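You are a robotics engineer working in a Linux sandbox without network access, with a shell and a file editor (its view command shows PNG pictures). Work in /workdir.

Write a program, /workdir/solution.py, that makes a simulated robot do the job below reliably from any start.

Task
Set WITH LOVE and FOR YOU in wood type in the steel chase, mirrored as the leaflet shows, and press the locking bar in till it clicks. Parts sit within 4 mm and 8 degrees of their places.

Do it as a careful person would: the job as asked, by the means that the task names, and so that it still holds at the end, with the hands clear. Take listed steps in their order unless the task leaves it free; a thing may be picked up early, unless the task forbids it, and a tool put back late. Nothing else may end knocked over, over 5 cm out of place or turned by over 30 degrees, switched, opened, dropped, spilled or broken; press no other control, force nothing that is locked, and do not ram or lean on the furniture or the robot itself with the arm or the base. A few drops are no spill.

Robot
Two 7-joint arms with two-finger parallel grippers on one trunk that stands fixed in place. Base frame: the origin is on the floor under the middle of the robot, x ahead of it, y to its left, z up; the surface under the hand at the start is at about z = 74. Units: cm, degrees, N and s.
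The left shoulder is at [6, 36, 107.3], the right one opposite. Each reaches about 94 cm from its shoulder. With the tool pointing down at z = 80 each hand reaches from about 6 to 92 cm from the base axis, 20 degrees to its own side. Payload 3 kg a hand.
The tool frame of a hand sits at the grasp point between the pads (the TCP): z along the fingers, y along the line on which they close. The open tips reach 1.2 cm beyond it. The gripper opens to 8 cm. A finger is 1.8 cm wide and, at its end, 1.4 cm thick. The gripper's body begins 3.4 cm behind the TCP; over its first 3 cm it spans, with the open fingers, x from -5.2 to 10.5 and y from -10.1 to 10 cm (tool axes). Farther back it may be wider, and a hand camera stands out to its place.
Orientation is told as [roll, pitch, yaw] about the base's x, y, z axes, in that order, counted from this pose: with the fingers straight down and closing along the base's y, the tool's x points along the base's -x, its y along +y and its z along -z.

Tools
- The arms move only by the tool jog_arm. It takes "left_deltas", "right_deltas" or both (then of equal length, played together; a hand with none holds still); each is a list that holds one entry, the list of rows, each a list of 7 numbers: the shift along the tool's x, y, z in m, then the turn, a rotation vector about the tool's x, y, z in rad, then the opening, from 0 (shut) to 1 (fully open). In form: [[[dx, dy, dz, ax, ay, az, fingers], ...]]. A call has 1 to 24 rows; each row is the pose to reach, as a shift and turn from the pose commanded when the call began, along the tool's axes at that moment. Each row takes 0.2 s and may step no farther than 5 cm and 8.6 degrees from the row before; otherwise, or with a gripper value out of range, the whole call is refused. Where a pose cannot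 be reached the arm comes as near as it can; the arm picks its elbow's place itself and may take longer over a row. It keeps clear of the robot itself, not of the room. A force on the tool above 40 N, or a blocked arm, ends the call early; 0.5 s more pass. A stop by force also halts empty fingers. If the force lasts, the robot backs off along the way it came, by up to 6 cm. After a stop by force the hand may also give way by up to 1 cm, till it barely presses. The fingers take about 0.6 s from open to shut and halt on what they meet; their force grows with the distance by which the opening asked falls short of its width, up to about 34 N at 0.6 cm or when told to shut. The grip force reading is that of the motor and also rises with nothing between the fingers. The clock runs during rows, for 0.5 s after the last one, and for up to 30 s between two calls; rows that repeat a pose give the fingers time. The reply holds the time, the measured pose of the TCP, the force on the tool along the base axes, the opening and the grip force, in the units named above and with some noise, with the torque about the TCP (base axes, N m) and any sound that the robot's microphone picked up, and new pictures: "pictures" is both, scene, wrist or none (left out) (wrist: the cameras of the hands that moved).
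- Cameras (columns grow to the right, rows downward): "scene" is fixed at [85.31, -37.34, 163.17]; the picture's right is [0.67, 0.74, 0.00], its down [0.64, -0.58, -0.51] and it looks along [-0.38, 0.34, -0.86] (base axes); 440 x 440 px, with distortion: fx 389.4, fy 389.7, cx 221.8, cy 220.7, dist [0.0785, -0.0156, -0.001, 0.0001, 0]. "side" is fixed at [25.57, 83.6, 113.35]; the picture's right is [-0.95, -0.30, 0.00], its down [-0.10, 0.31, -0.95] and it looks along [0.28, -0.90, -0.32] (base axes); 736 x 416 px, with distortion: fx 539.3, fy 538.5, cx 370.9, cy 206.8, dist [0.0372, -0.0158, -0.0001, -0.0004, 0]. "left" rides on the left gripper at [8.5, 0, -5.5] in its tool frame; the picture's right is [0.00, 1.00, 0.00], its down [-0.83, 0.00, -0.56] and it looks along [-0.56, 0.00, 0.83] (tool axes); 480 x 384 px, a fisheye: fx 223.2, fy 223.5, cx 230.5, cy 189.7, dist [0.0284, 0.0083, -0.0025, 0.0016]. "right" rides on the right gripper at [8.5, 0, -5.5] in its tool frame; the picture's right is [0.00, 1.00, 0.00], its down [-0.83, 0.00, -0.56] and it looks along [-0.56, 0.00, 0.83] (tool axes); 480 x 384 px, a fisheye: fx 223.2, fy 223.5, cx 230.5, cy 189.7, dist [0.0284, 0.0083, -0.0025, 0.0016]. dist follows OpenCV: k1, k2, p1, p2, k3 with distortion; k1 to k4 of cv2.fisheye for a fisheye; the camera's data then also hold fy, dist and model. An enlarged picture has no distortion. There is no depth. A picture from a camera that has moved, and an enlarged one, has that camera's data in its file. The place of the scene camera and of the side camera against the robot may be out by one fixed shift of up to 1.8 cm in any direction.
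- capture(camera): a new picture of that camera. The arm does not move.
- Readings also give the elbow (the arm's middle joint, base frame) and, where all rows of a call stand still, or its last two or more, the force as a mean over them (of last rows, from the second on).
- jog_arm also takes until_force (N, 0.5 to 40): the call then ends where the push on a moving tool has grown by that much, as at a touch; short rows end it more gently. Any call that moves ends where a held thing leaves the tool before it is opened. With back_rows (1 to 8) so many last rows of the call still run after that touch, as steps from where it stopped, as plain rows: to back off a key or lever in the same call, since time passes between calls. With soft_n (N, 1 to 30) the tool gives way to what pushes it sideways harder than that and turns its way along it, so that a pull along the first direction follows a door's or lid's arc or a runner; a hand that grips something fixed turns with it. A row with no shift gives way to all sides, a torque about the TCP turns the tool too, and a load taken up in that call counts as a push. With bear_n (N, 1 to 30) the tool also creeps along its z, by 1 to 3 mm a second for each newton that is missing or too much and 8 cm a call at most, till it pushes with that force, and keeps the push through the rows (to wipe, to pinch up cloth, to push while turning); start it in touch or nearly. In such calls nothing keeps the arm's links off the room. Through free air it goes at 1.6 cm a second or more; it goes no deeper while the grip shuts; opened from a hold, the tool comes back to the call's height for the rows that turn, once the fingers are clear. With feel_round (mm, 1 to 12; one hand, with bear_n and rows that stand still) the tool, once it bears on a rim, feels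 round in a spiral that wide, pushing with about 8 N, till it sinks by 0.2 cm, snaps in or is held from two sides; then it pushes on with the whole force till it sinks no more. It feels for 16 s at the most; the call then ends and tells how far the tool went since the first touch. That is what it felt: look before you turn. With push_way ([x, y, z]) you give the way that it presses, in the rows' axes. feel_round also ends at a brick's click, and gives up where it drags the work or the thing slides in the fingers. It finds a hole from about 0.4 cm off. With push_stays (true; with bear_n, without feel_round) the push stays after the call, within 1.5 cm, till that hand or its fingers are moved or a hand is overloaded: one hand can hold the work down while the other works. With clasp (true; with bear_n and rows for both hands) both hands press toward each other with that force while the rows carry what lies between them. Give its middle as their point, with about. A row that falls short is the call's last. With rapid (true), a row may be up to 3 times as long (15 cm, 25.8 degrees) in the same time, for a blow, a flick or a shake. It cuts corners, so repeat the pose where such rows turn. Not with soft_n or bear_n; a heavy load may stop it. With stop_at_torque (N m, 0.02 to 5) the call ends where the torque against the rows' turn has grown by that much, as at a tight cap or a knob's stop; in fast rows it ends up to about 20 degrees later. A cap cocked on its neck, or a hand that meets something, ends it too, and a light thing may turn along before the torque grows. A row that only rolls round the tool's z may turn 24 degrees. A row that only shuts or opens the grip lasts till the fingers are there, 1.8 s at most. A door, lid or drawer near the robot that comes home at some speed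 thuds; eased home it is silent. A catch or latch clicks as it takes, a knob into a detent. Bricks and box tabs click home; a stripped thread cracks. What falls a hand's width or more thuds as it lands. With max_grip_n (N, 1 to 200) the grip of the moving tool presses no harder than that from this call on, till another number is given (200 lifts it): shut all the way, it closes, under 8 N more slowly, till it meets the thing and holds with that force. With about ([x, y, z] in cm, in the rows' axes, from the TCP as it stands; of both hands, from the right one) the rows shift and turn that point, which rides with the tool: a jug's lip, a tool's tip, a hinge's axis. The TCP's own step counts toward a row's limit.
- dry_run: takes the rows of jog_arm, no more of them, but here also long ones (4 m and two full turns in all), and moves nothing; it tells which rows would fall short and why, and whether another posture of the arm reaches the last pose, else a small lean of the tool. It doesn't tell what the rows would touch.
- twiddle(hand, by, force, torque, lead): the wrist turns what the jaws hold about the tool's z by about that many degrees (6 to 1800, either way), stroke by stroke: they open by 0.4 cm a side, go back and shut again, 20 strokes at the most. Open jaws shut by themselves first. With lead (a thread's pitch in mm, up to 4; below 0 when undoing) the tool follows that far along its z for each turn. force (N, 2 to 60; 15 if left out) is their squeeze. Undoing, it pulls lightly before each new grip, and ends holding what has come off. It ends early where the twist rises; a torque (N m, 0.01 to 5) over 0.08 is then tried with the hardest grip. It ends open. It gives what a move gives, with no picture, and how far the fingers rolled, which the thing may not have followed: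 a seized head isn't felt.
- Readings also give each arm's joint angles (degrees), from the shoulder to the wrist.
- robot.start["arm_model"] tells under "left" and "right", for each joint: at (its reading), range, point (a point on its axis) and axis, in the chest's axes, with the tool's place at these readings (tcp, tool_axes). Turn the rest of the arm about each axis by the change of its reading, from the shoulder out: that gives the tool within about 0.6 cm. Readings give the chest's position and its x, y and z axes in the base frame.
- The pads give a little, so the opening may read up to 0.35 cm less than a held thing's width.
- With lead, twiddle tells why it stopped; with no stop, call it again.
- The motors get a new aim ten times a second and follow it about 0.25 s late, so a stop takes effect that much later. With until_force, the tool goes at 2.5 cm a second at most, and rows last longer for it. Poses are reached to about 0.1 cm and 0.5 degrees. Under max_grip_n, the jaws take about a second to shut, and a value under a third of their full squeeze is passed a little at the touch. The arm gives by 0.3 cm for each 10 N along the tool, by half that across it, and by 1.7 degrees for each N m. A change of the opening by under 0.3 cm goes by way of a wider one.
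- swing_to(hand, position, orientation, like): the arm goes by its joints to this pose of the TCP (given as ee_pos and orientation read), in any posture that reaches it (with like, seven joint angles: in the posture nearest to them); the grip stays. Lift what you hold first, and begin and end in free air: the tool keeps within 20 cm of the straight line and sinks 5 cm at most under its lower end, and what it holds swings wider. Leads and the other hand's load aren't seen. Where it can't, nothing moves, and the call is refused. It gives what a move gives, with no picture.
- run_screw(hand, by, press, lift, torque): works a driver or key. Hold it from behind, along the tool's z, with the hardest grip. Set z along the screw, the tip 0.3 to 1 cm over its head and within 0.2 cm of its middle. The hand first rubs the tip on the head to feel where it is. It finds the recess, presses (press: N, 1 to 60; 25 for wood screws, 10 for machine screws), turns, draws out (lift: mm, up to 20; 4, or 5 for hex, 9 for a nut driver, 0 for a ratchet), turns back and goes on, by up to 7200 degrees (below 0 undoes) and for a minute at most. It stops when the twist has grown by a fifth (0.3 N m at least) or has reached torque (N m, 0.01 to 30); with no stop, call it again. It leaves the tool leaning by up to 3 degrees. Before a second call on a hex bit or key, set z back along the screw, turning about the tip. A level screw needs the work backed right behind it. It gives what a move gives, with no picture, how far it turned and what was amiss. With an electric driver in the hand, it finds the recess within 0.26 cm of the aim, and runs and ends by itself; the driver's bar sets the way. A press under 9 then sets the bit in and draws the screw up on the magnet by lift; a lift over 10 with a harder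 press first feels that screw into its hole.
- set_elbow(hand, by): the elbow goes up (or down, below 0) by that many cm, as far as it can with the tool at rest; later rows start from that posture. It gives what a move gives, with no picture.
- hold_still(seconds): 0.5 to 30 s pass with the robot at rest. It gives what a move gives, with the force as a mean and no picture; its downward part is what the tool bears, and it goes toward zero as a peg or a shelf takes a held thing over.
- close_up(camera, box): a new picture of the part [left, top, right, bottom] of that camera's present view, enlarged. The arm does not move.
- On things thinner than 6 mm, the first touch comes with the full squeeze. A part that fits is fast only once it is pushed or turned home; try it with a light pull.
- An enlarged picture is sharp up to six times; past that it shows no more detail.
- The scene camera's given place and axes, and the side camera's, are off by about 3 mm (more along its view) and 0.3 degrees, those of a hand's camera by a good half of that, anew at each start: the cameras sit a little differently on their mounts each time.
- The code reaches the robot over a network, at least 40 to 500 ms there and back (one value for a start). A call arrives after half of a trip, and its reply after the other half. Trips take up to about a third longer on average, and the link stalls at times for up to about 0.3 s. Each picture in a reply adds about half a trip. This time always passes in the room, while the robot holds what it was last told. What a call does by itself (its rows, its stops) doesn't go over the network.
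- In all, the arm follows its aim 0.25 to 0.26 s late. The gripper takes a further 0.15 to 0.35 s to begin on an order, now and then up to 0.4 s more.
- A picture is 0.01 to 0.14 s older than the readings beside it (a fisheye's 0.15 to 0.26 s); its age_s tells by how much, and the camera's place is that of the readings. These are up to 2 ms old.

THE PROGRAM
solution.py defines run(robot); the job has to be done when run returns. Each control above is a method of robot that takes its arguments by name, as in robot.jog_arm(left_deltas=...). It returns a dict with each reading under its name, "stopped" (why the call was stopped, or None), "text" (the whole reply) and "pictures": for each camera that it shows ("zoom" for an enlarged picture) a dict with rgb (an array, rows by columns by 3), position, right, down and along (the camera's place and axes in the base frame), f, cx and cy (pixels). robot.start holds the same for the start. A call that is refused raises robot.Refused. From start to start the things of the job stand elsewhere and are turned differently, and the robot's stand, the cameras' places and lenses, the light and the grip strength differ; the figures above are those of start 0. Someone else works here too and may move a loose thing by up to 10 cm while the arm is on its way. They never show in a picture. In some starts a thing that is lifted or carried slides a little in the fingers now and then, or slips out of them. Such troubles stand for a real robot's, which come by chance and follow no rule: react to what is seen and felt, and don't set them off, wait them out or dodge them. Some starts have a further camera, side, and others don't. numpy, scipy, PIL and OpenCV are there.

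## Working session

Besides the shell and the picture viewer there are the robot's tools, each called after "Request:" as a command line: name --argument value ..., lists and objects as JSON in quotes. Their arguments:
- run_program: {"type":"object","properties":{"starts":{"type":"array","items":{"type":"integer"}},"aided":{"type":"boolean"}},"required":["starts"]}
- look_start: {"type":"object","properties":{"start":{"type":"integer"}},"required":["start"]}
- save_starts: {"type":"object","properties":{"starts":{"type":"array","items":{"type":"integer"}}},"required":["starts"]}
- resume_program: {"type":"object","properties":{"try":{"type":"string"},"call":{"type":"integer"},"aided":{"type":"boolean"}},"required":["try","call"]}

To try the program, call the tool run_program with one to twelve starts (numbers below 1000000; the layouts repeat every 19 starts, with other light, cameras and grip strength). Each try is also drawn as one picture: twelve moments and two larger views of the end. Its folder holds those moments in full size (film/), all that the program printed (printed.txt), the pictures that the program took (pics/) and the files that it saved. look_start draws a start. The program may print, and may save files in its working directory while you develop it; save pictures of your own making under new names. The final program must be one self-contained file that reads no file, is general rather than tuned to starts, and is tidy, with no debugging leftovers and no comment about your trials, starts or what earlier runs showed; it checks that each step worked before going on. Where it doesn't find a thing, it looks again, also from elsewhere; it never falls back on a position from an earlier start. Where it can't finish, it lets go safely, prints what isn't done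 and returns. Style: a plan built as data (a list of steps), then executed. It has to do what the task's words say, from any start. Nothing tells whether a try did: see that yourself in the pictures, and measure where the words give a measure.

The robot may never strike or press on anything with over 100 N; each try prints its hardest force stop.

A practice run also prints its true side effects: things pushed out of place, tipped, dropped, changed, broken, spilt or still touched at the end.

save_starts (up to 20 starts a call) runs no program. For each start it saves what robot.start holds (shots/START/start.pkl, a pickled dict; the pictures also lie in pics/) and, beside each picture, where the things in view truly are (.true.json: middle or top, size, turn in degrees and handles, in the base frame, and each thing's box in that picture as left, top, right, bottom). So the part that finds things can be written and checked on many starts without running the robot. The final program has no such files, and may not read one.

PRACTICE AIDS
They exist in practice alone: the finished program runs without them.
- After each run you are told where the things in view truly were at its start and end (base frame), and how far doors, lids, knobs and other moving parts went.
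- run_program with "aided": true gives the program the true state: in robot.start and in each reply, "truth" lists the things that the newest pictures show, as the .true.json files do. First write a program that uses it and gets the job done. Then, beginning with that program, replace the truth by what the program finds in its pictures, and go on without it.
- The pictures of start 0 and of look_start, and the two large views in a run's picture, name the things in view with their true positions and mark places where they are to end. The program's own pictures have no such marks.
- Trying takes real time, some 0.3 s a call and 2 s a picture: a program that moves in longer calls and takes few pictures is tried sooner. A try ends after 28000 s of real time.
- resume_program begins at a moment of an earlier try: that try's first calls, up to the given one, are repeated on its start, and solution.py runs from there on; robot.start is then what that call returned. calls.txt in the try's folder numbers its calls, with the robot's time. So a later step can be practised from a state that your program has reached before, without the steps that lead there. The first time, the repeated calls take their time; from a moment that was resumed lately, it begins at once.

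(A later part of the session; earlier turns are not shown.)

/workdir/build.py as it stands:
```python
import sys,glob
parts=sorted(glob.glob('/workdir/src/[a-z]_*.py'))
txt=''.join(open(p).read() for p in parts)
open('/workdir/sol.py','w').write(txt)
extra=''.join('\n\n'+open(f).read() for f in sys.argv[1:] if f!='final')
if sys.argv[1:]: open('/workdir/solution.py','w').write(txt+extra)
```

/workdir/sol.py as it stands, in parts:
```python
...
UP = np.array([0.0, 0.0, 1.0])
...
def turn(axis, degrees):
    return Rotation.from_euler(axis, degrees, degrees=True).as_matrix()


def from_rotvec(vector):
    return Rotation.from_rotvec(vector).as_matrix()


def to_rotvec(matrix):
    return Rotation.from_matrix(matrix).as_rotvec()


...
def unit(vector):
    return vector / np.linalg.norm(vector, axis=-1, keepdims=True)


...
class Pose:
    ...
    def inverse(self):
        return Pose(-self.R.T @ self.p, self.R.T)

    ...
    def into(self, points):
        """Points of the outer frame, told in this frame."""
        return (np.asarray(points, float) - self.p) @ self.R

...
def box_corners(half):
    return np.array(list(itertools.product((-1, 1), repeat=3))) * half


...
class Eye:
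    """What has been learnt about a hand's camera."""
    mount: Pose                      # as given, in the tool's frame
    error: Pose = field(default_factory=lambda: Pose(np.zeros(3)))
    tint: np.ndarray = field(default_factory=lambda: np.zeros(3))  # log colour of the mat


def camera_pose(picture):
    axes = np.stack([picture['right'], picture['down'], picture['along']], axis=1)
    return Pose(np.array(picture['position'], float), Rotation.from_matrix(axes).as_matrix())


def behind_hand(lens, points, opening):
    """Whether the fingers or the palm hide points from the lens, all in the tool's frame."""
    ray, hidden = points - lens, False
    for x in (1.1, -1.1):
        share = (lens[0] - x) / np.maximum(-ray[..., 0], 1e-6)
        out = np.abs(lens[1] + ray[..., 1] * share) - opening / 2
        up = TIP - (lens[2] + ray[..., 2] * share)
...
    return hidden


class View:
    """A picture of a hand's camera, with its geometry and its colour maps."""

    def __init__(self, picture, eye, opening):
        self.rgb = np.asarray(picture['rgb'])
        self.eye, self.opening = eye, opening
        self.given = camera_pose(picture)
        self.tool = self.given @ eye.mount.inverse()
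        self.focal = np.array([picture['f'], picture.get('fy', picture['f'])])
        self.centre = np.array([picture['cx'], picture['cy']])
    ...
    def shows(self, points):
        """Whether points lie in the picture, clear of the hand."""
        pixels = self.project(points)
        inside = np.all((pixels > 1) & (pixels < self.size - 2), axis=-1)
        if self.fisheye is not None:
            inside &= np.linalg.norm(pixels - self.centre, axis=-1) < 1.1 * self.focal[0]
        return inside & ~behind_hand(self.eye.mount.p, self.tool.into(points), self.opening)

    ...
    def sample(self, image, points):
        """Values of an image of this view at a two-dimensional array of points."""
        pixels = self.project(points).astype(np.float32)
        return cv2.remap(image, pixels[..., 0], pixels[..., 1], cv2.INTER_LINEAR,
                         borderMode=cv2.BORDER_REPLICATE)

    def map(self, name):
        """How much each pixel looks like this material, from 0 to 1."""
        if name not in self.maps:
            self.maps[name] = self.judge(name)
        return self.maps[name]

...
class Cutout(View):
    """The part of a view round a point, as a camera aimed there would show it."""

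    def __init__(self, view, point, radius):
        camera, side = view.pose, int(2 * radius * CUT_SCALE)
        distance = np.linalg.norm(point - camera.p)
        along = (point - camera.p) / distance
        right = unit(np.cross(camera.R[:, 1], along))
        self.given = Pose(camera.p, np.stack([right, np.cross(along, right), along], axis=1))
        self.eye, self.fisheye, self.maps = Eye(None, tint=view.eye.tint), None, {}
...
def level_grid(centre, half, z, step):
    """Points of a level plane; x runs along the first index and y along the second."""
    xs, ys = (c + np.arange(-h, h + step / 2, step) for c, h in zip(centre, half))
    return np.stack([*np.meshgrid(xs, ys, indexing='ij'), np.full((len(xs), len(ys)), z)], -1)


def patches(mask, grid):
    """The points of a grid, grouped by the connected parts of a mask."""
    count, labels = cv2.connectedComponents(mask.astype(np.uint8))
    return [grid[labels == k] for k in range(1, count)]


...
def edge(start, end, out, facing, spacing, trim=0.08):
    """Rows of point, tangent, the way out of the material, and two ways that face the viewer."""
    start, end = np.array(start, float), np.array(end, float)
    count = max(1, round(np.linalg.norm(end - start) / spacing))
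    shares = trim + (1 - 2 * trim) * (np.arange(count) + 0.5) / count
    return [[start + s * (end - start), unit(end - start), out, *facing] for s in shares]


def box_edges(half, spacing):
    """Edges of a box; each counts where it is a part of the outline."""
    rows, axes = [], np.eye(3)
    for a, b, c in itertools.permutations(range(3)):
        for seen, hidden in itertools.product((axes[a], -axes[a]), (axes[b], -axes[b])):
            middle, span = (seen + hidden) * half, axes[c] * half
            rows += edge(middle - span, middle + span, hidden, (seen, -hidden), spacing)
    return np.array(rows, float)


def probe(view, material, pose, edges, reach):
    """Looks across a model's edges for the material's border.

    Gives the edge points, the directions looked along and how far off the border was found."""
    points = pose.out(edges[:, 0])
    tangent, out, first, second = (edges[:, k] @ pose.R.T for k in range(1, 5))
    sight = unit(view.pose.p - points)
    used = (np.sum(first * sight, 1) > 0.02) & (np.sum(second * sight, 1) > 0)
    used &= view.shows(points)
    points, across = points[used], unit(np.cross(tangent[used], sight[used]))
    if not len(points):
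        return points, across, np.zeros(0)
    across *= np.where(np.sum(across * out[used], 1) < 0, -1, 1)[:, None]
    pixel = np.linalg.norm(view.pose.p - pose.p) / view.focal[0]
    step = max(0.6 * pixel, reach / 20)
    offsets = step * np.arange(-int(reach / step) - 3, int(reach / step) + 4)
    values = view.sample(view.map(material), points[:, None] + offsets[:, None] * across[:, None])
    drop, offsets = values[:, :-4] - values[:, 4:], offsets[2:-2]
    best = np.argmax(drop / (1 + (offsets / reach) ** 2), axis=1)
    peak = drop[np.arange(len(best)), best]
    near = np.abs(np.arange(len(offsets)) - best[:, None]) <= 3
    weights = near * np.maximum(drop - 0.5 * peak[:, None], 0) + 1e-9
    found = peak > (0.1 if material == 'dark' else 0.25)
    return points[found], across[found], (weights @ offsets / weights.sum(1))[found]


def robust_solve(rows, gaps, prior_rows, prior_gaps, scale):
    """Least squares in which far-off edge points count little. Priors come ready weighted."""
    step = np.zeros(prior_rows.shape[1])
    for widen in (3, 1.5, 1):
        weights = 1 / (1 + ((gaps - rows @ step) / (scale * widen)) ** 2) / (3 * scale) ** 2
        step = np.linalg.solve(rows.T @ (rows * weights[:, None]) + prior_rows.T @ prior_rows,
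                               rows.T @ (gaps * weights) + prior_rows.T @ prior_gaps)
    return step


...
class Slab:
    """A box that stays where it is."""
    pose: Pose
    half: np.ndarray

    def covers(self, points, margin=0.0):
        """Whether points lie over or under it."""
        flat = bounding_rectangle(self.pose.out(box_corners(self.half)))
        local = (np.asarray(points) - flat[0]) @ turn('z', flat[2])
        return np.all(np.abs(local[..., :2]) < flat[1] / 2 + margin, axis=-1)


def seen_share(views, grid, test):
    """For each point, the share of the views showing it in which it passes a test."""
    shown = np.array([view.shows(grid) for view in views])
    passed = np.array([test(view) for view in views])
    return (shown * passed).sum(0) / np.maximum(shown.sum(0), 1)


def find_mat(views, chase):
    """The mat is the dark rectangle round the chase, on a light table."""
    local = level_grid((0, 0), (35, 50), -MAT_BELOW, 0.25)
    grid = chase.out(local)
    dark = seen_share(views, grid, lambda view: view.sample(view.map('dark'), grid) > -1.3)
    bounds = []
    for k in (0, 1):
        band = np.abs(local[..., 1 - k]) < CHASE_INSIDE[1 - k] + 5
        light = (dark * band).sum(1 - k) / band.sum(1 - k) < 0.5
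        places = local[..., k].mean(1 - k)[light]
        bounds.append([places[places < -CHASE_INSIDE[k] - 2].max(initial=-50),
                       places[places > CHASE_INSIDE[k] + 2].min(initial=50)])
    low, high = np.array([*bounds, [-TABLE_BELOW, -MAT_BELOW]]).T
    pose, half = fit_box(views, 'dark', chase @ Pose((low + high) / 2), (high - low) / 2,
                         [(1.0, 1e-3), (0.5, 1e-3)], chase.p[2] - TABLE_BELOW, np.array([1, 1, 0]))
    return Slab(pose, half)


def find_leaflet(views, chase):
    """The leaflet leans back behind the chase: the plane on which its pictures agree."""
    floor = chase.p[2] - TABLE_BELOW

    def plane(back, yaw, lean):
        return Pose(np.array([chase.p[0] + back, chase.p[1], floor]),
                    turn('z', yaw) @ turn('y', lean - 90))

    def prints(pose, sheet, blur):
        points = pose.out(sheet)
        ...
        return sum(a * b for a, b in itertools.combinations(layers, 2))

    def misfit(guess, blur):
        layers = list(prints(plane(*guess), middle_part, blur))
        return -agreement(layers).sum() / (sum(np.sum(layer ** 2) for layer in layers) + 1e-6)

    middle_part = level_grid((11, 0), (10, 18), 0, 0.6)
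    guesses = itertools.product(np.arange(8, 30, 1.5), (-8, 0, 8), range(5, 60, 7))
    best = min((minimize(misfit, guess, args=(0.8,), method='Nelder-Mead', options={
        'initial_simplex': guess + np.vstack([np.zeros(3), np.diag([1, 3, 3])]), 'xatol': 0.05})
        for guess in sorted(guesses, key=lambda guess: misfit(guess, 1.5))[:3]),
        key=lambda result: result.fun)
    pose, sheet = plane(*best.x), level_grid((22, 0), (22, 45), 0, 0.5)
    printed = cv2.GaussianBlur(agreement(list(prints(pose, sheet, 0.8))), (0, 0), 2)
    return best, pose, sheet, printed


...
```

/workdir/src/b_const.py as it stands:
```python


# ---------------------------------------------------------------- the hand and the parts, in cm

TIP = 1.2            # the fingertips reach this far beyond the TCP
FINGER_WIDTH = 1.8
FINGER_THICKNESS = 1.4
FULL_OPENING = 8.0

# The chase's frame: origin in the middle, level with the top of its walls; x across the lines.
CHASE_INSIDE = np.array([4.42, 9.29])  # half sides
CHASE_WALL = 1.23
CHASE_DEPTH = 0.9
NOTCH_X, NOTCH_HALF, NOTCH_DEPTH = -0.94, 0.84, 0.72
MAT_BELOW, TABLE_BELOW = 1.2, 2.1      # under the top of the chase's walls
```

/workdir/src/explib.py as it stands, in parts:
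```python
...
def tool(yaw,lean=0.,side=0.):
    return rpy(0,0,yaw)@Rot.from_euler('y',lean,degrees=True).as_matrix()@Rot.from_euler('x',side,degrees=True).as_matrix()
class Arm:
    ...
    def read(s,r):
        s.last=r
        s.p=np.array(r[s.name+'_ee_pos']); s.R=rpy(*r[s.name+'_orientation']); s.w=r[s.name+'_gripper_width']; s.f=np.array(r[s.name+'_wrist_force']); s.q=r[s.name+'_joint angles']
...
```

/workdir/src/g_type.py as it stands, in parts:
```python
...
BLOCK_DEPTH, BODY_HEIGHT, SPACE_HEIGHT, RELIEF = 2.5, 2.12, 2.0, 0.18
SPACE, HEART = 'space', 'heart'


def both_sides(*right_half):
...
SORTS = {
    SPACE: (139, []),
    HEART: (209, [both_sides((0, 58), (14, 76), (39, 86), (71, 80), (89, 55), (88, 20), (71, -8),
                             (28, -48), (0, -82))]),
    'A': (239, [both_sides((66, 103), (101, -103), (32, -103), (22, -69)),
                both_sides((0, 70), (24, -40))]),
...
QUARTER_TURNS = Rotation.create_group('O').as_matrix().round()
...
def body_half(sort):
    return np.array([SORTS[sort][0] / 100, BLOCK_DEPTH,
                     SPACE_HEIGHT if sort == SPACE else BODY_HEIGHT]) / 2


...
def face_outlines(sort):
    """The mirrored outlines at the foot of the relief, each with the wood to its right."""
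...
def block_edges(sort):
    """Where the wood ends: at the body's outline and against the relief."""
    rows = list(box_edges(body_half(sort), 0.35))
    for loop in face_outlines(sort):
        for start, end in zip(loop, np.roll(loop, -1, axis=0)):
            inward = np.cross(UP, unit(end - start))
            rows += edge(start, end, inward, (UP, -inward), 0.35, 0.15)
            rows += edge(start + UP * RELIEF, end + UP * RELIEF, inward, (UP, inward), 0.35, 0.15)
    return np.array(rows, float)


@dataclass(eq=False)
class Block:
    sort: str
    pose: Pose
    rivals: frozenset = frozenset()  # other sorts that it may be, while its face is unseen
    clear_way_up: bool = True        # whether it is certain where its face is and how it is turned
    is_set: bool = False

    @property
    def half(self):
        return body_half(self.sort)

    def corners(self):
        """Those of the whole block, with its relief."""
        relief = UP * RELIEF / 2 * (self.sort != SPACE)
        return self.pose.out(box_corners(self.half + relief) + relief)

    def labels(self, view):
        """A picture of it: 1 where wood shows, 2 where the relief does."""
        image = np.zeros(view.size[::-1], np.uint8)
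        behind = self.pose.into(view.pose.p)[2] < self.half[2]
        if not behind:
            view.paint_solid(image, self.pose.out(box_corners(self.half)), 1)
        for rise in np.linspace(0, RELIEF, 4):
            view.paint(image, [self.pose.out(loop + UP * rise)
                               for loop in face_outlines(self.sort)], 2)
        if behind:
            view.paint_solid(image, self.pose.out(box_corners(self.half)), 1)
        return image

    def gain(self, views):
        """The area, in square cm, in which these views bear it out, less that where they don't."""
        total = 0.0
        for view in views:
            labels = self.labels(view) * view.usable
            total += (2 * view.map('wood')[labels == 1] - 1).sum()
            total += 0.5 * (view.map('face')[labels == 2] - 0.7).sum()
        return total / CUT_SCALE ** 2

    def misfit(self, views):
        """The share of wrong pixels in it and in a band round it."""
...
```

View /workdir/w/m.png

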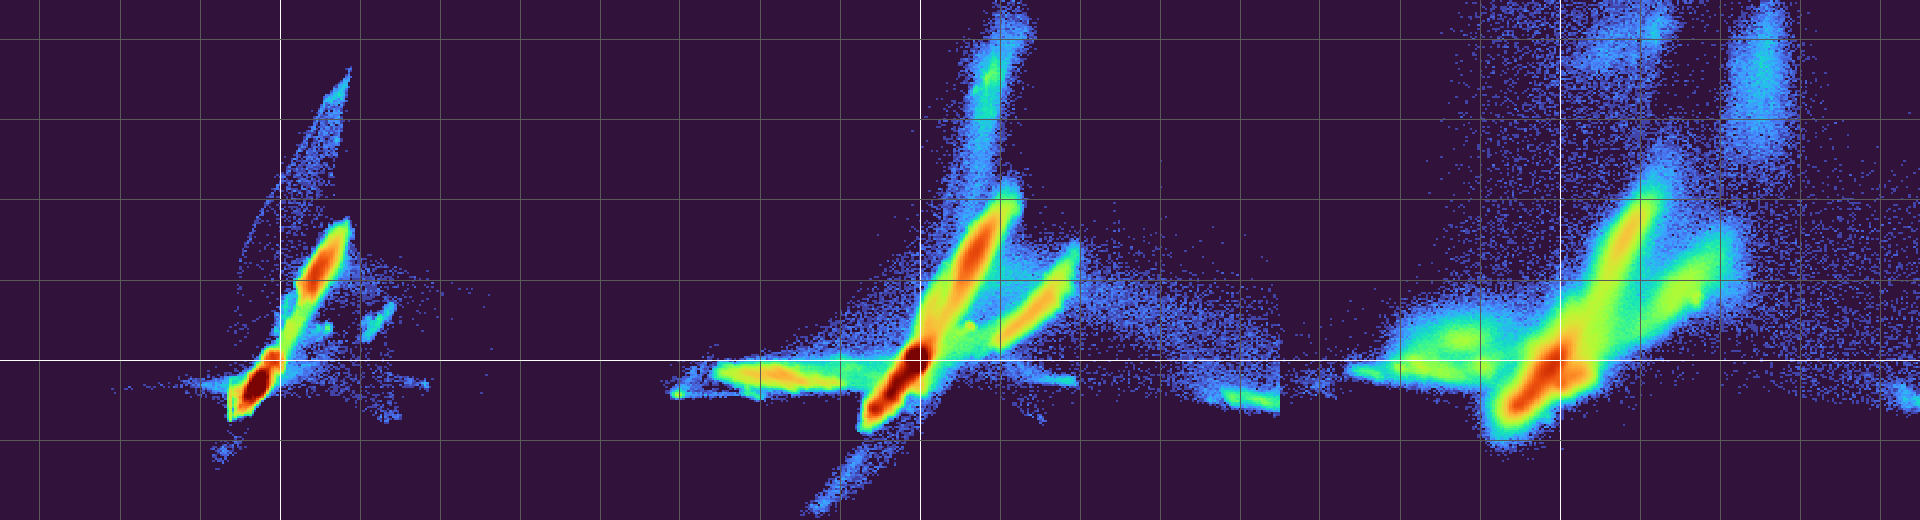

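```bash
cd /workdir; cat > src/c_view.py <<'E'


# ---------------------------------------------------------------- pictures

CUT_SCALE = 30  # pixels to the cm in a cutout

# Each material as margins that are all above zero where a pixel has its colour. red and yellow
# are log(R/G) and log(G/B), dark is minus the log brightness, all counted from the mat's colour.
MATERIALS = {
    'wood': lambda red, yellow, dark: (8 * (red + yellow - 0.2 - 0.2 * np.clip(dark, -0.45, 0)),
                                       10 * (yellow - 1.15 * red + 0.03), 15 * (red + 0.01),
                                       3 * (1.7 - dark)),
    'brown': lambda red, yellow, dark: (10 * (red - 0.14), 10 * (1.15 * red - 0.03 - yellow),
                                        15 * yellow, 5 * (0.55 - red)),
    'green': lambda red, yellow, dark: (10 * (yellow - red - 0.13), 10 * (-red - 0.11)),
    'red': lambda red, yellow, dark: (3 * (red - 0.55), 3 * (red - 2.5 * yellow - 0.3)),
    'ink': lambda red, yellow, dark: (3 * (dark - 0.55), 4 * (0.25 - red - yellow)),
}
# The two colour channels whose difference steps up at the border of a material.
CHANNELS = {'wood': (1, 2), 'brown': (0, 1), 'green': (1, 0)}


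@dataclass
class Eye:
    """What has been learnt about a hand's camera."""
    mount: Pose                      # as given, in the tool's frame
    error: Pose = field(default_factory=lambda: Pose(np.zeros(3)))
    tint: np.ndarray = field(default_factory=lambda: np.zeros(3))  # log colour of the mat


def camera_pose(picture):
    axes = np.stack([picture['right'], picture['down'], picture['along']], axis=1)
    return Pose(np.array(picture['position'], float), Rotation.from_matrix(axes).as_matrix())


def behind_hand(lens, points, opening):
    """Whether the fingers or the palm hide points from the lens, all in the tool's frame."""
    ray, hidden = points - lens, False
    for x in (1.1, -1.1):
        share = (lens[0] - x) / np.maximum(-ray[..., 0], 1e-6)
        out = np.abs(lens[1] + ray[..., 1] * share) - opening / 2
        up = TIP - (lens[2] + ray[..., 2] * share)
        finger = (up > -0.3) & (out > -0.15) & (out < FINGER_THICKNESS + 0.4 + 0.4 * up)
        hidden = hidden | (share < 1) & (finger | (up > 3.9) & (x > 0))
    return hidden


class View:
    """A picture of a hand's camera, with its geometry and its colour maps."""

    def __init__(self, picture, eye, opening, given=None):
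        self.rgb = np.asarray(picture['rgb'])
        self.eye, self.opening = eye, opening
        self.given = given or camera_pose(picture)
        self.tool = self.given @ eye.mount.inverse()
        self.focal = np.array([picture['f'], picture.get('fy', picture['f'])])
        self.centre = np.array([picture['cx'], picture['cy']])
        self.fisheye = picture['dist'] if picture.get('model') == 'fisheye' else None
        self.size = np.array(self.rgb.shape[1::-1])
        self.maps = {}

    @property
    def pose(self):
        return self.given @ self.eye.error

    def sharpness(self, point):
        """Pixels to the cm at a point."""
        return self.focal[0] / np.linalg.norm(point - self.pose.p, axis=-1)

    def project(self, points):
        local = self.pose.into(points)
        across, depth = local[..., :2], local[..., 2:]
        if self.fisheye is None:
            return self.centre + self.focal * across / np.maximum(depth, 1e-3)
        radius = np.linalg.norm(across, axis=-1, keepdims=True) + 1e-9
        angle = np.arctan2(radius, depth)
        bent = angle * np.polyval([*self.fisheye[::-1], 1], angle ** 2)
        return self.centre + self.focal * across * bent / radius

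    def shows(self, points):
        """Whether points lie in the picture, clear of the hand."""
        pixels = self.project(points)
        inside = np.all((pixels > 1) & (pixels < self.size - 2), axis=-1)
        if self.fisheye is not None:
            inside &= np.linalg.norm(pixels - self.centre, axis=-1) < 1.1 * self.focal[0]
        return inside & ~behind_hand(self.eye.mount.p, self.tool.into(points), self.opening)

    def paint(self, image, outlines, value):
        loops = [np.round(self.project(loop).clip(-2000, 2000) * 16).astype(np.int32)
                 for loop in outlines]
        cv2.fillPoly(image, loops, value, shift=4)

    def paint_solid(self, image, corners, value):
        pixels = np.round(self.project(corners).clip(-2000, 2000) * 16).astype(np.int32)
        cv2.fillConvexPoly(image, cv2.convexHull(pixels), value, shift=4)

    def cover(self, things, rim=1):
        """A mask of the pixels that these things take, with a rim of so many pixels."""
        image = np.zeros(self.size[::-1], np.uint8)
        for thing in things:
            for pose, half in thing.boxes():
                corners = pose.out(box_corners(half))
                if self.pose.into(corners)[:, 2].min() > 0:
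                    self.paint_solid(image, corners, 1)
        return cv2.dilate(image, np.ones((2 * rim + 1, 2 * rim + 1)))

    def sample(self, image, points):
        """Values of an image of this view at a two-dimensional array of points."""
        pixels = self.project(points).astype(np.float32)
        return cv2.remap(image, pixels, None, cv2.INTER_LINEAR, borderMode=cv2.BORDER_REPLICATE)

    def map(self, name):
        """How much each pixel looks like this material, from 0 to 1."""
        if name not in self.maps:
            self.maps[name] = self.judge(name)
        return self.maps[name]

    def judge(self, name):
        if name == 'face':
            return np.maximum(self.map('ink'), self.map('red'))
        smooth = cv2.GaussianBlur(self.rgb.astype(np.float32), (0, 0), 0.7)
        logs = np.log(smooth + 6) - self.eye.tint.astype(np.float32)
        dark = -logs.mean(axis=2)
        if name == 'dark':  # not bounded: minus the brightness, that of the mat being 1
            return -np.exp(-dark)
        margins = MATERIALS[name](logs[..., 0] - logs[..., 1], logs[..., 1] - logs[..., 2], dark)
        rough = np.clip(0.5 + np.min(margins, axis=0), 0, 1)
        if self.fisheye is not None or name not in CHANNELS:
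            return rough
        # Blur leaves a border half way up the step in colour.
        square, mask = np.ones((5, 5)), (rough > 0.5).astype(np.uint8)
        step = np.subtract(*(np.exp(logs[..., k]) for k in CHANNELS[name]))
        low, high = cv2.erode(step, square), cv2.dilate(step, square)
        border = (step - low) / np.maximum(high - low, 0.04)
        return np.where(cv2.erode(mask, square), 1, border * cv2.dilate(mask, np.ones((3, 3))))


class Cutout(View):
    """The part of a view round a point, as a camera aimed there would show it."""

    def __init__(self, view, point, radius):
        camera, side = view.pose, int(2 * radius * CUT_SCALE)
        distance = np.linalg.norm(point - camera.p)
        along = (point - camera.p) / distance
        right = unit(np.cross(camera.R[:, 1], along))
        self.given = Pose(camera.p, np.stack([right, np.cross(along, right), along], axis=1))
        self.eye, self.fisheye, self.maps = Eye(None, tint=view.eye.tint), None, {}
        self.focal = np.full(2, CUT_SCALE * distance)
        self.centre, self.size = np.full(2, (side - 1) / 2), np.full(2, side)
        cells = side // 2
        half = (side / 2) * (1 - 1 / cells) / CUT_SCALE
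        sheet = level_grid((0, 0), (half, half), distance, 2 * half / (cells - 1))
        sheet = self.given.out(sheet.swapaxes(0, 1))
        pixels = cv2.resize(view.project(sheet).astype(np.float32), (2 * side, 2 * side))
        self.rgb = cv2.resize(cv2.remap(view.rgb, pixels, None, cv2.INTER_LINEAR), (side, side),
                              interpolation=cv2.INTER_AREA)
        self.usable = cv2.resize(view.shows(sheet).astype(np.float32), (side, side)) > 0.99

    @property
    def pose(self):
        return self.given

    def shows(self, points):
        pixels = np.round(self.project(points)).astype(int)
        inside = np.all((pixels > 1) & (pixels < self.size - 2), axis=-1)
        pixels = pixels.clip(0, self.size - 1)
        return inside & self.usable[pixels[..., 1], pixels[..., 0]]


def level_grid(centre, half, z, step):
    """Points of a level plane; x runs along the first index and y along the second."""
    xs, ys = (c + np.arange(-h, h + step / 2, step) for c, h in zip(centre, half))
    return np.stack([*np.meshgrid(xs, ys, indexing='ij'), np.full((len(xs), len(ys)), z)], -1)


def patches(mask, grid):
    """The points of a grid, grouped by the connected parts of a mask."""
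    count, labels = cv2.connectedComponents(mask.astype(np.uint8))
    return [grid[labels == k] for k in range(1, count)]


def morph(mask, operation, width):
    disc = cv2.getStructuringElement(cv2.MORPH_ELLIPSE, (width, width))
    return cv2.morphologyEx(mask.astype(np.uint8), operation, disc) > 0


def seen_share(views, grid, test):
    """For each point, the share of the views showing it in which it passes a test."""
    shown = np.array([view.shows(grid) for view in views])
    passed = np.array([test(view) for view in views])
    return (shown * passed).sum(0) / np.maximum(shown.sum(0), 1)
E
cat > src/cc_fit.py <<'E'


# ---------------------------------------------------------------- fitting models to edges

def edge(start, end, out, facing, spacing, trim=0.08):
    """Rows of point, tangent, the way out of the material, and two ways that face the viewer."""
    start, end = np.array(start, float), np.array(end, float)
    count = max(1, round(np.linalg.norm(end - start) / spacing))
    shares = trim + (1 - 2 * trim) * (np.arange(count) + 0.5) / count
    tangent = unit(end - start)
    return [[start + s * (end - start), tangent, out, *facing] for s in shares]


@functools.cache
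def unit_box_edges(counts):
    rows, axes = [], np.eye(3)
    for a, b, c in itertools.permutations(range(3)):
        for seen, hidden in itertools.product((axes[a], -axes[a]), (axes[b], -axes[b])):
            rows += edge(seen + hidden - axes[c], seen + hidden + axes[c], hidden,
                         (seen, -hidden), 2 / counts[c])
    return np.array(rows, float)


def box_edges(half):
    """Edges of a box; each counts where it is a part of the outline."""
    rows = unit_box_edges(tuple(np.round(6 * half ** 0.6).astype(int))).copy()
    rows[:, 0] *= half
    return rows


def probe(view, material, pose, edges, reach):
    """Looks across a model's edges for the material's border.

    Gives the edge points, the directions looked along and how far off the border was found."""
    points = pose.out(edges[:, 0])
    tangent, out, first, second = (edges[:, k] @ pose.R.T for k in range(1, 5))
    sight = unit(view.pose.p - points)
    used = (np.sum(first * sight, 1) > 0.02) & (np.sum(second * sight, 1) > 0)
    used &= view.shows(points)
    points, across = points[used], unit(np.cross(tangent[used], sight[used]))
    if not len(points):
        return points, across, np.zeros(0)
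    across *= np.where(np.sum(across * out[used], 1) < 0, -1, 1)[:, None]
    step = max(0.6 / view.sharpness(pose.p), reach / 20)
    offsets = step * np.arange(-int(reach / step) - 3, int(reach / step) + 4)
    values = view.sample(view.map(material), points[:, None] + offsets[:, None] * across[:, None])
    drop, offsets = values[:, :-4] - values[:, 4:], offsets[2:-2]
    best = np.argmax(drop / (1 + (offsets / reach) ** 2), axis=1)
    peak = drop[np.arange(len(best)), best]
    near = np.abs(np.arange(len(offsets)) - best[:, None]) <= 3
    weights = near * np.maximum(drop - 0.5 * peak[:, None], 0) + 1e-9
    found = peak > (0.1 if material == 'dark' else 0.25)
    return points[found], across[found], (weights @ offsets / weights.sum(1))[found]


def robust_solve(rows, gaps, prior_rows, prior_gaps, scale):
    """Least squares in which far-off edge points count little. Priors come ready weighted."""
    step = np.zeros(prior_rows.shape[1])
    for widen in (3, 1.5, 1):
        weights = 1 / (1 + ((gaps - rows @ step) / (scale * widen)) ** 2) / (3 * scale) ** 2
        step = np.linalg.solve(rows.T @ (rows * weights[:, None]) + prior_rows.T @ prior_rows,
                               rows.T @ (gaps * weights) + prior_rows.T @ prior_gaps)
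    return step


def motion_rows(points, across, centre):
    return np.hstack([across, np.cross(points - centre, across)])


def moved(pose, step):
    return Pose(pose.p + step[:3], from_rotvec(step[3:6]) @ pose.R)


def resting(floor, slack):
    """A prior that lays a box flat on a floor, to within slack."""
    def prior(pose, half):
        k = np.argmax(np.abs(pose.R[2]))
        tilt = np.cross(pose.R[:, k] * np.sign(pose.R[2, k]), UP)
        rows = np.zeros((3, 9))
        rows[0, 2], rows[0, 6 + k], rows[1, 3], rows[2, 4] = 1, -1, 1, 1
        return rows / slack, np.array([floor + half[k] - pose.p[2], tilt[0], tilt[1]]) / slack
    return prior


def near(anchor, shifts, turns, axes=np.eye(3)):
    """A prior that keeps a box by an anchor: within so many cm along and degrees about axes."""
    weights = np.kron(np.eye(2), axes.T) / np.r_[shifts, np.radians(turns)][:, None]

    def prior(pose, _):
        gaps = np.r_[anchor.p - pose.p, to_rotvec(anchor.R @ pose.R.T)]
        return np.hstack([weights, np.zeros((6, 3))]), weights @ gaps
    return prior


def fit_box(views, material, pose, half, reaches, prior=None, play=0.0, edges=None):
    """Fits a box to the borders of a material; its half sides may change by about play."""
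    usual = half
    for reach in reaches:
        outline = box_edges(half) if edges is None else edges
        points, across, gaps = map(np.concatenate, zip(
            *(probe(view, material, pose, outline, reach) for view in views)))
        local = pose.into(points)
        growth = np.sign(local) * (np.abs(local) > half - 1e-6) * (across @ pose.R)
        spread = np.r_[[0.6] * 3, [0.6 / half.max()] * 3, play + np.full(3, 1e-5)]
        priors, pulls = np.diag(1 / spread), np.r_[np.zeros(6), usual - half] / spread
        if prior:
            rows, wanted = prior(pose, half)
            priors, pulls = np.vstack([priors, rows]), np.r_[pulls, wanted]
        step = robust_solve(np.hstack([motion_rows(points, across, pose.p), growth]), gaps,
                            priors, pulls, reach / 5)
        pose, half = moved(pose, step), np.clip(half + step[6:], 0.55 * usual, 1.6 * usual)
    return pose, half
E
rm src/e_box.py
cat > src/f_bench.py <<'E'


# ---------------------------------------------------------------- the mat, the leaflet, the bars

@dataclass(eq=False)
class Slab:
    """A box that stays where it is."""
    pose: Pose
    half: np.ndarray

    def boxes(self):
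        return [(self.pose, self.half)]


def box_distance(points, pose, half):
    """How far points are from a box; below zero inside it."""
    over = np.abs(pose.into(points)) - half
    return np.linalg.norm(np.maximum(over, 0), axis=-1) + np.minimum(over.max(axis=-1), 0)


def chase_walls(chase):
    slabs, (ix, iy) = [], CHASE_INSIDE
    for s in (1, -1):
        for middle, half in (((s * (ix + CHASE_WALL / 2), 0), (CHASE_WALL / 2, iy + CHASE_WALL)),
                             ((0, s * (iy + CHASE_WALL / 2)), (ix, CHASE_WALL / 2))):
            slabs.append(Slab(chase @ Pose(np.array([*middle, -1.0])), np.array([*half, 1.0])))
    return slabs + [Slab(chase @ Pose(-UP * (CHASE_DEPTH + 1)), np.array([ix, iy, 1.0]))]


def find_mat(views, chase):
    """The mat is the dark rectangle round the chase, on a light table."""
    local = level_grid((0, 0), (35, 50), -MAT_BELOW, 0.25)
    grid = chase.out(local)
    table = seen_share(views, grid, lambda view: view.sample(
        (view.map('dark') < -1.3) * (1 - view.map('wood')), grid))
    bounds = []
    for k in (0, 1):
        band = np.abs(local[..., 1 - k]) < CHASE_INSIDE[1 - k] + 5
        places = local[..., k].mean(1 - k)[(table * band).sum(1 - k) / band.sum(1 - k) > 0.3]
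        bounds.append([places[places < -CHASE_INSIDE[k] - 2].max(initial=-50),
                       places[places > CHASE_INSIDE[k] + 2].min(initial=50)])
    low, high = np.array([*bounds, [-TABLE_BELOW, -MAT_BELOW]]).T
    return Slab(*fit_box(views, 'dark', chase @ Pose((low + high) / 2), (high - low) / 2,
                         (1.0, 0.5), resting(chase.p[2] - TABLE_BELOW, 1e-3), np.array([1, 1, 0])))


def find_leaflet(views, chase):
    """The leaflet leans back behind the chase: the plane on which its pictures agree."""
    def plane(back, yaw, lean):
        return Pose(chase.p + (back, 0, -TABLE_BELOW), turn('z', yaw) @ turn('y', lean - 90))

    def details(pose, sheet, blur):
        points = pose.out(sheet)
        for view in views:
            shown = view.shows(points).astype(np.float32)
            shade = view.sample(view.map('dark'), points) * shown
            fine, coarse = (cv2.GaussianBlur(shade, (0, 0), size)
                            / (cv2.GaussianBlur(shown, (0, 0), size) + 1e-6) for size in (blur, 4))
            yield (fine - coarse) * shown

    def likeness(pose, sheet, blur):
        layers = list(details(pose, sheet, blur))
        return (sum(a * b for a, b in itertools.combinations(layers, 2)),
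                sum(layer ** 2 for layer in layers) * (len(layers) - 1) / 2 + 1e-4)

    def misfit(guess, blur):
        shared, whole = likeness(plane(*guess), middle_part, blur)
        return -shared.sum() / whole.sum()

    middle_part = level_grid((12, 0), (10, 18), 0, 0.6)
    guesses = itertools.product(np.arange(8, 30, 1.5), (-8, 0, 8), range(5, 60, 7))
    best = min((minimize(misfit, guess, args=(0.8,), method='Nelder-Mead', options={
        'initial_simplex': guess + np.vstack([np.zeros(3), np.diag([1, 3, 3])]), 'xatol': 0.05})
        for guess in sorted(guesses, key=lambda guess: misfit(guess, 1.5))[:3]),
        key=lambda result: result.fun)
    if best.fun > -0.5:
        return None
    pose, sheet = plane(*best.x), level_grid((15, 0), (9, 45), 0, 0.5)
    shared, whole = (part.mean(axis=0) for part in likeness(pose, sheet, 0.8))
    printed = (shared > 0.5 * whole) & (shared > 0.15 * np.percentile(shared, 80))
    runs = patches(morph(printed[None], cv2.MORPH_CLOSE, 9), sheet[:1])
    ys = max(runs, key=len)[:, 1]
    half = np.array([LEAFLET_HEIGHT / 2, np.ptp(ys) / 2 + 1.5, 0.6])
    return Slab(pose @ Pose(np.array([half[0], ys.mean(), 0.0])), half)


@dataclass(eq=False)
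class Bar:
    """Its frame: origin in the middle of its body, x along it, z up."""
    sort: str
    pose: Pose
    is_set: bool = False

    @property
    def material(self):
        return BARS[self.sort][0]

    @property
    def half(self):
        return np.array(BARS[self.sort][1]) / 2

    def boxes(self):
        knob = [(self.pose @ Pose(UP * (self.half[2] + KNOB_HEIGHT / 2)),
                 np.array([KNOB_WIDTH, KNOB_WIDTH, KNOB_HEIGHT]) / 2)]
        return [(self.pose, self.half)] + knob * (self.sort == LOCKING_BAR)

    def fitted(self, views, reaches, prior=None):
        pose, _ = fit_box(views, self.material, self.pose, self.half, reaches, prior)
        return replace(self, pose=pose)

    def misfit(self, views):
        """The share of its outline in these views that isn't where its colour ends."""
        edges, met, expected = box_edges(self.half), 0, 0
        for view in views:
            gaps = probe(view, self.material, self.pose, edges, 0.4)[2]
            met += np.sum(np.abs(gaps) < 0.08 + 0.7 / view.sharpness(self.pose.p))
            expected += len(outline_points(view, self.pose, edges)[0])
        return 1 - met / expected if expected > 15 else 1.0


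def spot_bar(sort, views, grid):
    """The bar of this sort, roughly, if it lies among the points of a grid."""
    material, (length, width, _) = BARS[sort]
    share = seen_share(views, grid, lambda view: view.sample(view.map(material), grid))
    step = grid[1, 0, 0] - grid[0, 0, 0]
    for part in sorted(patches(morph(share > 0.55, cv2.MORPH_CLOSE, int(3 / step)), grid),
                       key=len, reverse=True):
        middle, sides, angle = cv2.minAreaRect(part[:, :2].astype(np.float32))
        if 0.75 * length < max(sides) < 1.2 * length and min(sides) < 2.5 * width:
            yaw = angle if sides[0] > sides[1] else angle + 90
            return Bar(sort, Pose(np.array([*middle, np.median(part[:, 2])]), turn('z', yaw)))
    return None
E
python3 - <<'E'
s=open('/workdir/src/cc_fit.py').read()
a=s.index("def probe("); b=s.index("    step = max(0.6")
s=s[:a]+'''def outline_points(view, pose, edges):
    """The points of a model's edges that a view shows as borders, and the ways across them."""
    points = pose.out(edges[:, 0])
    tangent, out, first, second = (edges[:, k] @ pose.R.T for k in range(1, 5))
    sight = unit(view.pose.p - points)
    used = (np.sum(first * sight, 1) > 0.02) & (np.sum(second * sight, 1) > 0)
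    used &= view.shows(points)
    across = unit(np.cross(tangent[used], sight[used]))
    return points[used], across * np.where(np.sum(across * out[used], 1) < 0, -1, 1)[:, None]


def probe(view, material, pose, edges, reach):
    """Looks across a model's edges for the material's border.

    Gives the edge points, the directions looked along and how far off the border was found."""
    points, across = outline_points(view, pose, edges)
    if not len(points):
        return points, across, np.zeros(0)
'''+s[b:]
open('/workdir/src/cc_fit.py','w').write(s)
s=open('/workdir/src/b_const.py').read()
s+='''LEAFLET_HEIGHT = 45.0

SPACING_BAR, LOCKING_BAR = 'spacing bar', 'locking bar'
BARS = {SPACING_BAR: ('brown', (19.9, 1.6, 1.2)), LOCKING_BAR: ('green', (18.4, 1.8, 1.2))}
KNOB_WIDTH, KNOB_HEIGHT = 1.6, 2.0
'''
open('/workdir/src/b_const.py','w').write(s)
s=open('/workdir/src/g_type.py').read()
s=s.replace("box_edges(body_half(sort), 0.35)","box_edges(body_half(sort))")
a=s.index("@dataclass(eq=False)\nclass Block")
s=s[:a]+'''@dataclass(eq=False)
class Block:
    sort: str
    pose: Pose
    rivals: tuple = ()  # other guesses at it that the pictures don't rule out
    is_set: bool = False
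    material = 'wood'

    @property
    def half(self):
        return body_half(self.sort)

    @property
    def upright(self):
        return abs(self.pose.R[2, 2]) > 0.8 if self.sort == SPACE else self.pose.R[2, 2] > 0.8

    def boxes(self):
        relief = UP * RELIEF / 2 * (self.sort != SPACE)
        return [(self.pose @ Pose(relief), self.half + relief)]

    def labels(self, view):
        """A picture of it: 1 where wood shows, 2 where the relief does."""
        image = np.zeros(view.size[::-1], np.uint8)
        behind = self.pose.into(view.pose.p)[2] < self.half[2]
        if not behind:
            view.paint_solid(image, self.pose.out(box_corners(self.half)), 1)
        for rise in np.linspace(0, RELIEF, 3):
            view.paint(image, [self.pose.out(loop + UP * rise)
                               for loop in face_outlines(self.sort)], 2)
        if behind:
            view.paint_solid(image, self.pose.out(box_corners(self.half)), 1)
        return image

    def gain(self, views):
        """The area, in square cm, in which these cutouts bear it out, less where they don't."""
        total = 0.0
        for view in views:
            labels = self.labels(view) * view.usable
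            total += (2 * view.map('wood')[labels == 1] - 1).sum()
            total += (view.map('red' if self.sort == HEART else 'ink')[labels == 2] - 0.5).sum()
        face_down = self.sort != SPACE and self.pose.R[2, 2] < -0.8  # it looks like a space
        return total / CUT_SCALE ** 2 - 0.5 * face_down

    def misfit(self, views):
        """The share of wrong pixels in it and in a band round it."""
        wrong = area = 0
        for view in views:
            labels = self.labels(view)
            counted = (cv2.dilate(labels, np.ones((9, 9))) > 0) & view.usable
            wrong += np.sum(((view.map('wood') > 0.5) != (labels == 1)) & counted)
            area += np.sum((labels > 0) & view.usable)
        return wrong / area if area > 2 * CUT_SCALE ** 2 else 1.0

    def fitted(self, views, reaches, prior=None):
        pose, _ = fit_box(views, 'wood', self.pose, self.half, reaches, prior,
                          edges=block_edges(self.sort))
        return replace(self, pose=pose)


def same_way_up(a, b):
    """Whether two guesses at one block come to the same, given the sort's symmetry."""
    cosines = np.sum(a.pose.R * b.pose.R, axis=0)
    if a.sort == SPACE:
        cosines = np.abs(cosines)
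    elif a.sort in HALF_TURN_ALIKE:
        cosines[:2] = np.abs(cosines[:2])
    return a.sort == b.sort and cosines.min() > 0.8


def cutouts(views, point, others):
    """The sharpest part round a point from each standpoint, with the other things masked."""
    best, around = {}, point + box_corners(np.ones(3))
    for view in views:
        shown, standpoint = view.shows(around).sum(), tuple(view.given.p.round())
        sharpness = min(view.sharpness(point), CUT_SCALE)
        if shown >= 5 and sharpness > 16 and shown * sharpness > best.get(standpoint, (0,))[0]:
            best[standpoint] = shown * sharpness, view
    parts = [Cutout(view, point, 3.3) for _, view in list(best.values())[-5:]]
    for part in parts:
        part.usable &= part.cover(others) == 0
    return parts


def box_gain(views, pose, half):
    """The area of wood that a box covers in these cutouts, less that of the ground."""
    gain = 0.0
    for view in views:
        wood = view.map('wood')
        ground = 1 - np.maximum(wood, view.map('face'))
        gain += (wood - ground)[(view.cover([Slab(pose, half)], 0) > 0) & view.usable].sum()
    return gain


def guess_box(views, seed, tilted):
    """The box of about a block's size that best fits the wood round a seed on the floor."""
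    shapes = [(yaw, np.full(3, 1.1)) for yaw in range(0, 90, 30)]
    shapes += [(yaw, np.array([1.5, 1.1, 1.1])) for yaw in range(15, 180, 45)]
    tilts = [(22, way) for way in range(0, 360, 90)] if tilted else [(0, 0)]
    boxes = []
    for (yaw, half), (tilt, way) in itertools.product(shapes, tilts):
        pose = Pose(seed + UP * (1.4 if tilt else 1.1),
                    turn('z', yaw + way) @ turn('x', tilt) @ turn('z', -way))
        box = fit_box(views, 'wood', pose, half, (0.9, 0.7),
                      None if tilt else resting(seed[2], 0.07), 0.3)
        boxes.append(fit_box(views, 'wood', *box, (0.5, 0.3, 0.2), None, 0.2))
    return max(boxes, key=lambda box: box_gain(views, *box))


def read_box(views, pose, half):
    """Guesses at which sort a box is and which way up, with the best for each side as its face."""
    guesses = [Block(sort, Pose(pose.p, pose.R @ axes)) for sort in SORTS for axes in QUARTER_TURNS
               if np.abs(np.abs(axes) @ body_half(sort) - half).max() < 0.25]
    best = []
    for guess in sorted(guesses, key=lambda guess: -guess.gain(views)):
        new_side = all(guess.pose.R[:, 2] @ other.pose.R[:, 2] < 0.8 for other in best)
        if new_side or len(best) < 6 and not any(same_way_up(guess, other) for other in best):
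            best.append(guess)
    return [guess.fitted(views, (0.25, 0.15, 0.1)) for guess in best]


def identify(views, seed):
    """The block that stands at a seed on the floor, or None if none fits these cutouts."""
    if len(views) < 2:
        return None
    ranked = []
    for tilted in (False, True):
        ranked += [(guess.gain(views), guess)
                   for guess in read_box(views, *guess_box(views, seed, tilted))]
        ranked.sort(key=lambda pair: -pair[0])
        if ranked and ranked[0][1].misfit(views) < 0.09:
            break
    if not ranked or ranked[0][1].misfit(views) > 0.2:
        return None
    top, best = ranked[0]
    return replace(best, rivals=tuple(guess for gain, guess in ranked
                                      if gain > top - 0.25 and not same_way_up(guess, best)))


def block_votes(views, grid, shown, known):
    """How much each point of a grid looks like the inside of a block that isn't known yet."""
    solid, fresh = [], []
    for view in views:
        taken, wood = view.cover(known), view.map('wood')
        filled = cv2.morphologyEx(np.maximum(wood, taken), cv2.MORPH_CLOSE, np.ones((3, 3)))
        solid.append(view.sample(np.maximum(filled, view.map('face')), grid))
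        fresh.append(view.sample(wood * (1 - taken), grid))
    count = shown.sum(0)
    votes = np.where(shown, solid, 1).min(0) * (shown * fresh).sum(0) / np.maximum(count, 1)
    return cv2.GaussianBlur(votes * (count >= 2), (0, 0), 2)
'''
s=s.replace("SPACE, HEART = 'space', 'heart'\n","SPACE, HEART = 'space', 'heart'\nHALF_TURN_ALIKE = ('H', 'I', 'O', 'S', SPACE)\n")
open('/workdir/src/g_type.py','w').write(s)
s=open('/workdir/build.py').read().replace("[a-z]_*.py","[a-z]*_*.py")
open('/workdir/build.py','w').write(s)
E
ls src; python3 build.py; python3 -c "
import glob;print(sorted(glob.glob('/workdir/src/[a-z]*_*.py')))"; grep -h "row 1\|short" -r runs/00[3-7]*/printed.txt | cut -c1-330 | head -12; cat runs/004_start0/calls.txt | head -5 | cut -c1-300
```

```text
a_base.py
b_const.py
c_view.py
cc_fit.py
d_chase.py
e1.py
e2.py
e3.py
e4.py
e5.py
explib.py
f_bench.py
g_type.py
['/workdir/src/a_base.py', '/workdir/src/b_const.py', '/workdir/src/c_view.py', '/workdir/src/cc_fit.py', '/workdir/src/d_chase.py', '/workdir/src/f_bench.py', '/workdir/src/g_type.py']
right hand would fall short: row 1 (row 1: joint 7 at its end (1 is at the shoulder); short by 0.0 cm and 57.0 degrees; another posture of the arm reaches the last pose)
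STOP stopped in row 18 (right hand): the force on the tool changed by as much as was asked; the commanded pose now lies on the row's line, as far along as the tool got
STOP stopped in row 17 (right hand): the force on the tool changed by as much as was asked; the commanded pose now lies on the row's line, as far along as the tool got
STOP stopped in row 17 (right hand): the force on the tool changed by as much as was asked; the commanded pose now lies on the row's line, as far along as the tool got
STOP stopped in row 17 (right hand): the force on the tool changed by as much as was asked; the commanded pose now lies on the row's line, as far along as the tool got
STOP stopped in row 18 (right hand): the force on the tool changed by as much as was asked; the commanded pose now lies on the row's line, as far along as the tool got
STOP stopped in row 16 (right hand): the force on the tool changed by as much as was asked; the commanded pose now lies on the row's line, as far along as the tool got
STOP stopped in row 15 (right hand): the force on the tool changed by as much as was asked; the commanded pose now lies on the row's line, as far along as the tool got
STOP stopped in row 15 (right hand): the force on the tool changed by as much as was asked; the commanded pose now lies on the row's line, as far along as the tool got
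STOP stopped in row 14 (right hand): the force on the tool changed by as much as was asked; the commanded pose now lies on the row's line, as far along as the tool got
STOP stopped in row 17 (right hand): the force on the tool changed by as much as was asked; the commanded pose now lies on the row's line, as far along as the tool got
STOP stopped in row 17 (right hand): the force on the tool changed by as much as was asked; the commanded pose now lies on the row's line, as far along as the tool got
1 2.7 s jog_arm
2 5.6 s jog_arm
3 5.8 s capture
4 6.0 s close_up
5 6.4 s close_up
```

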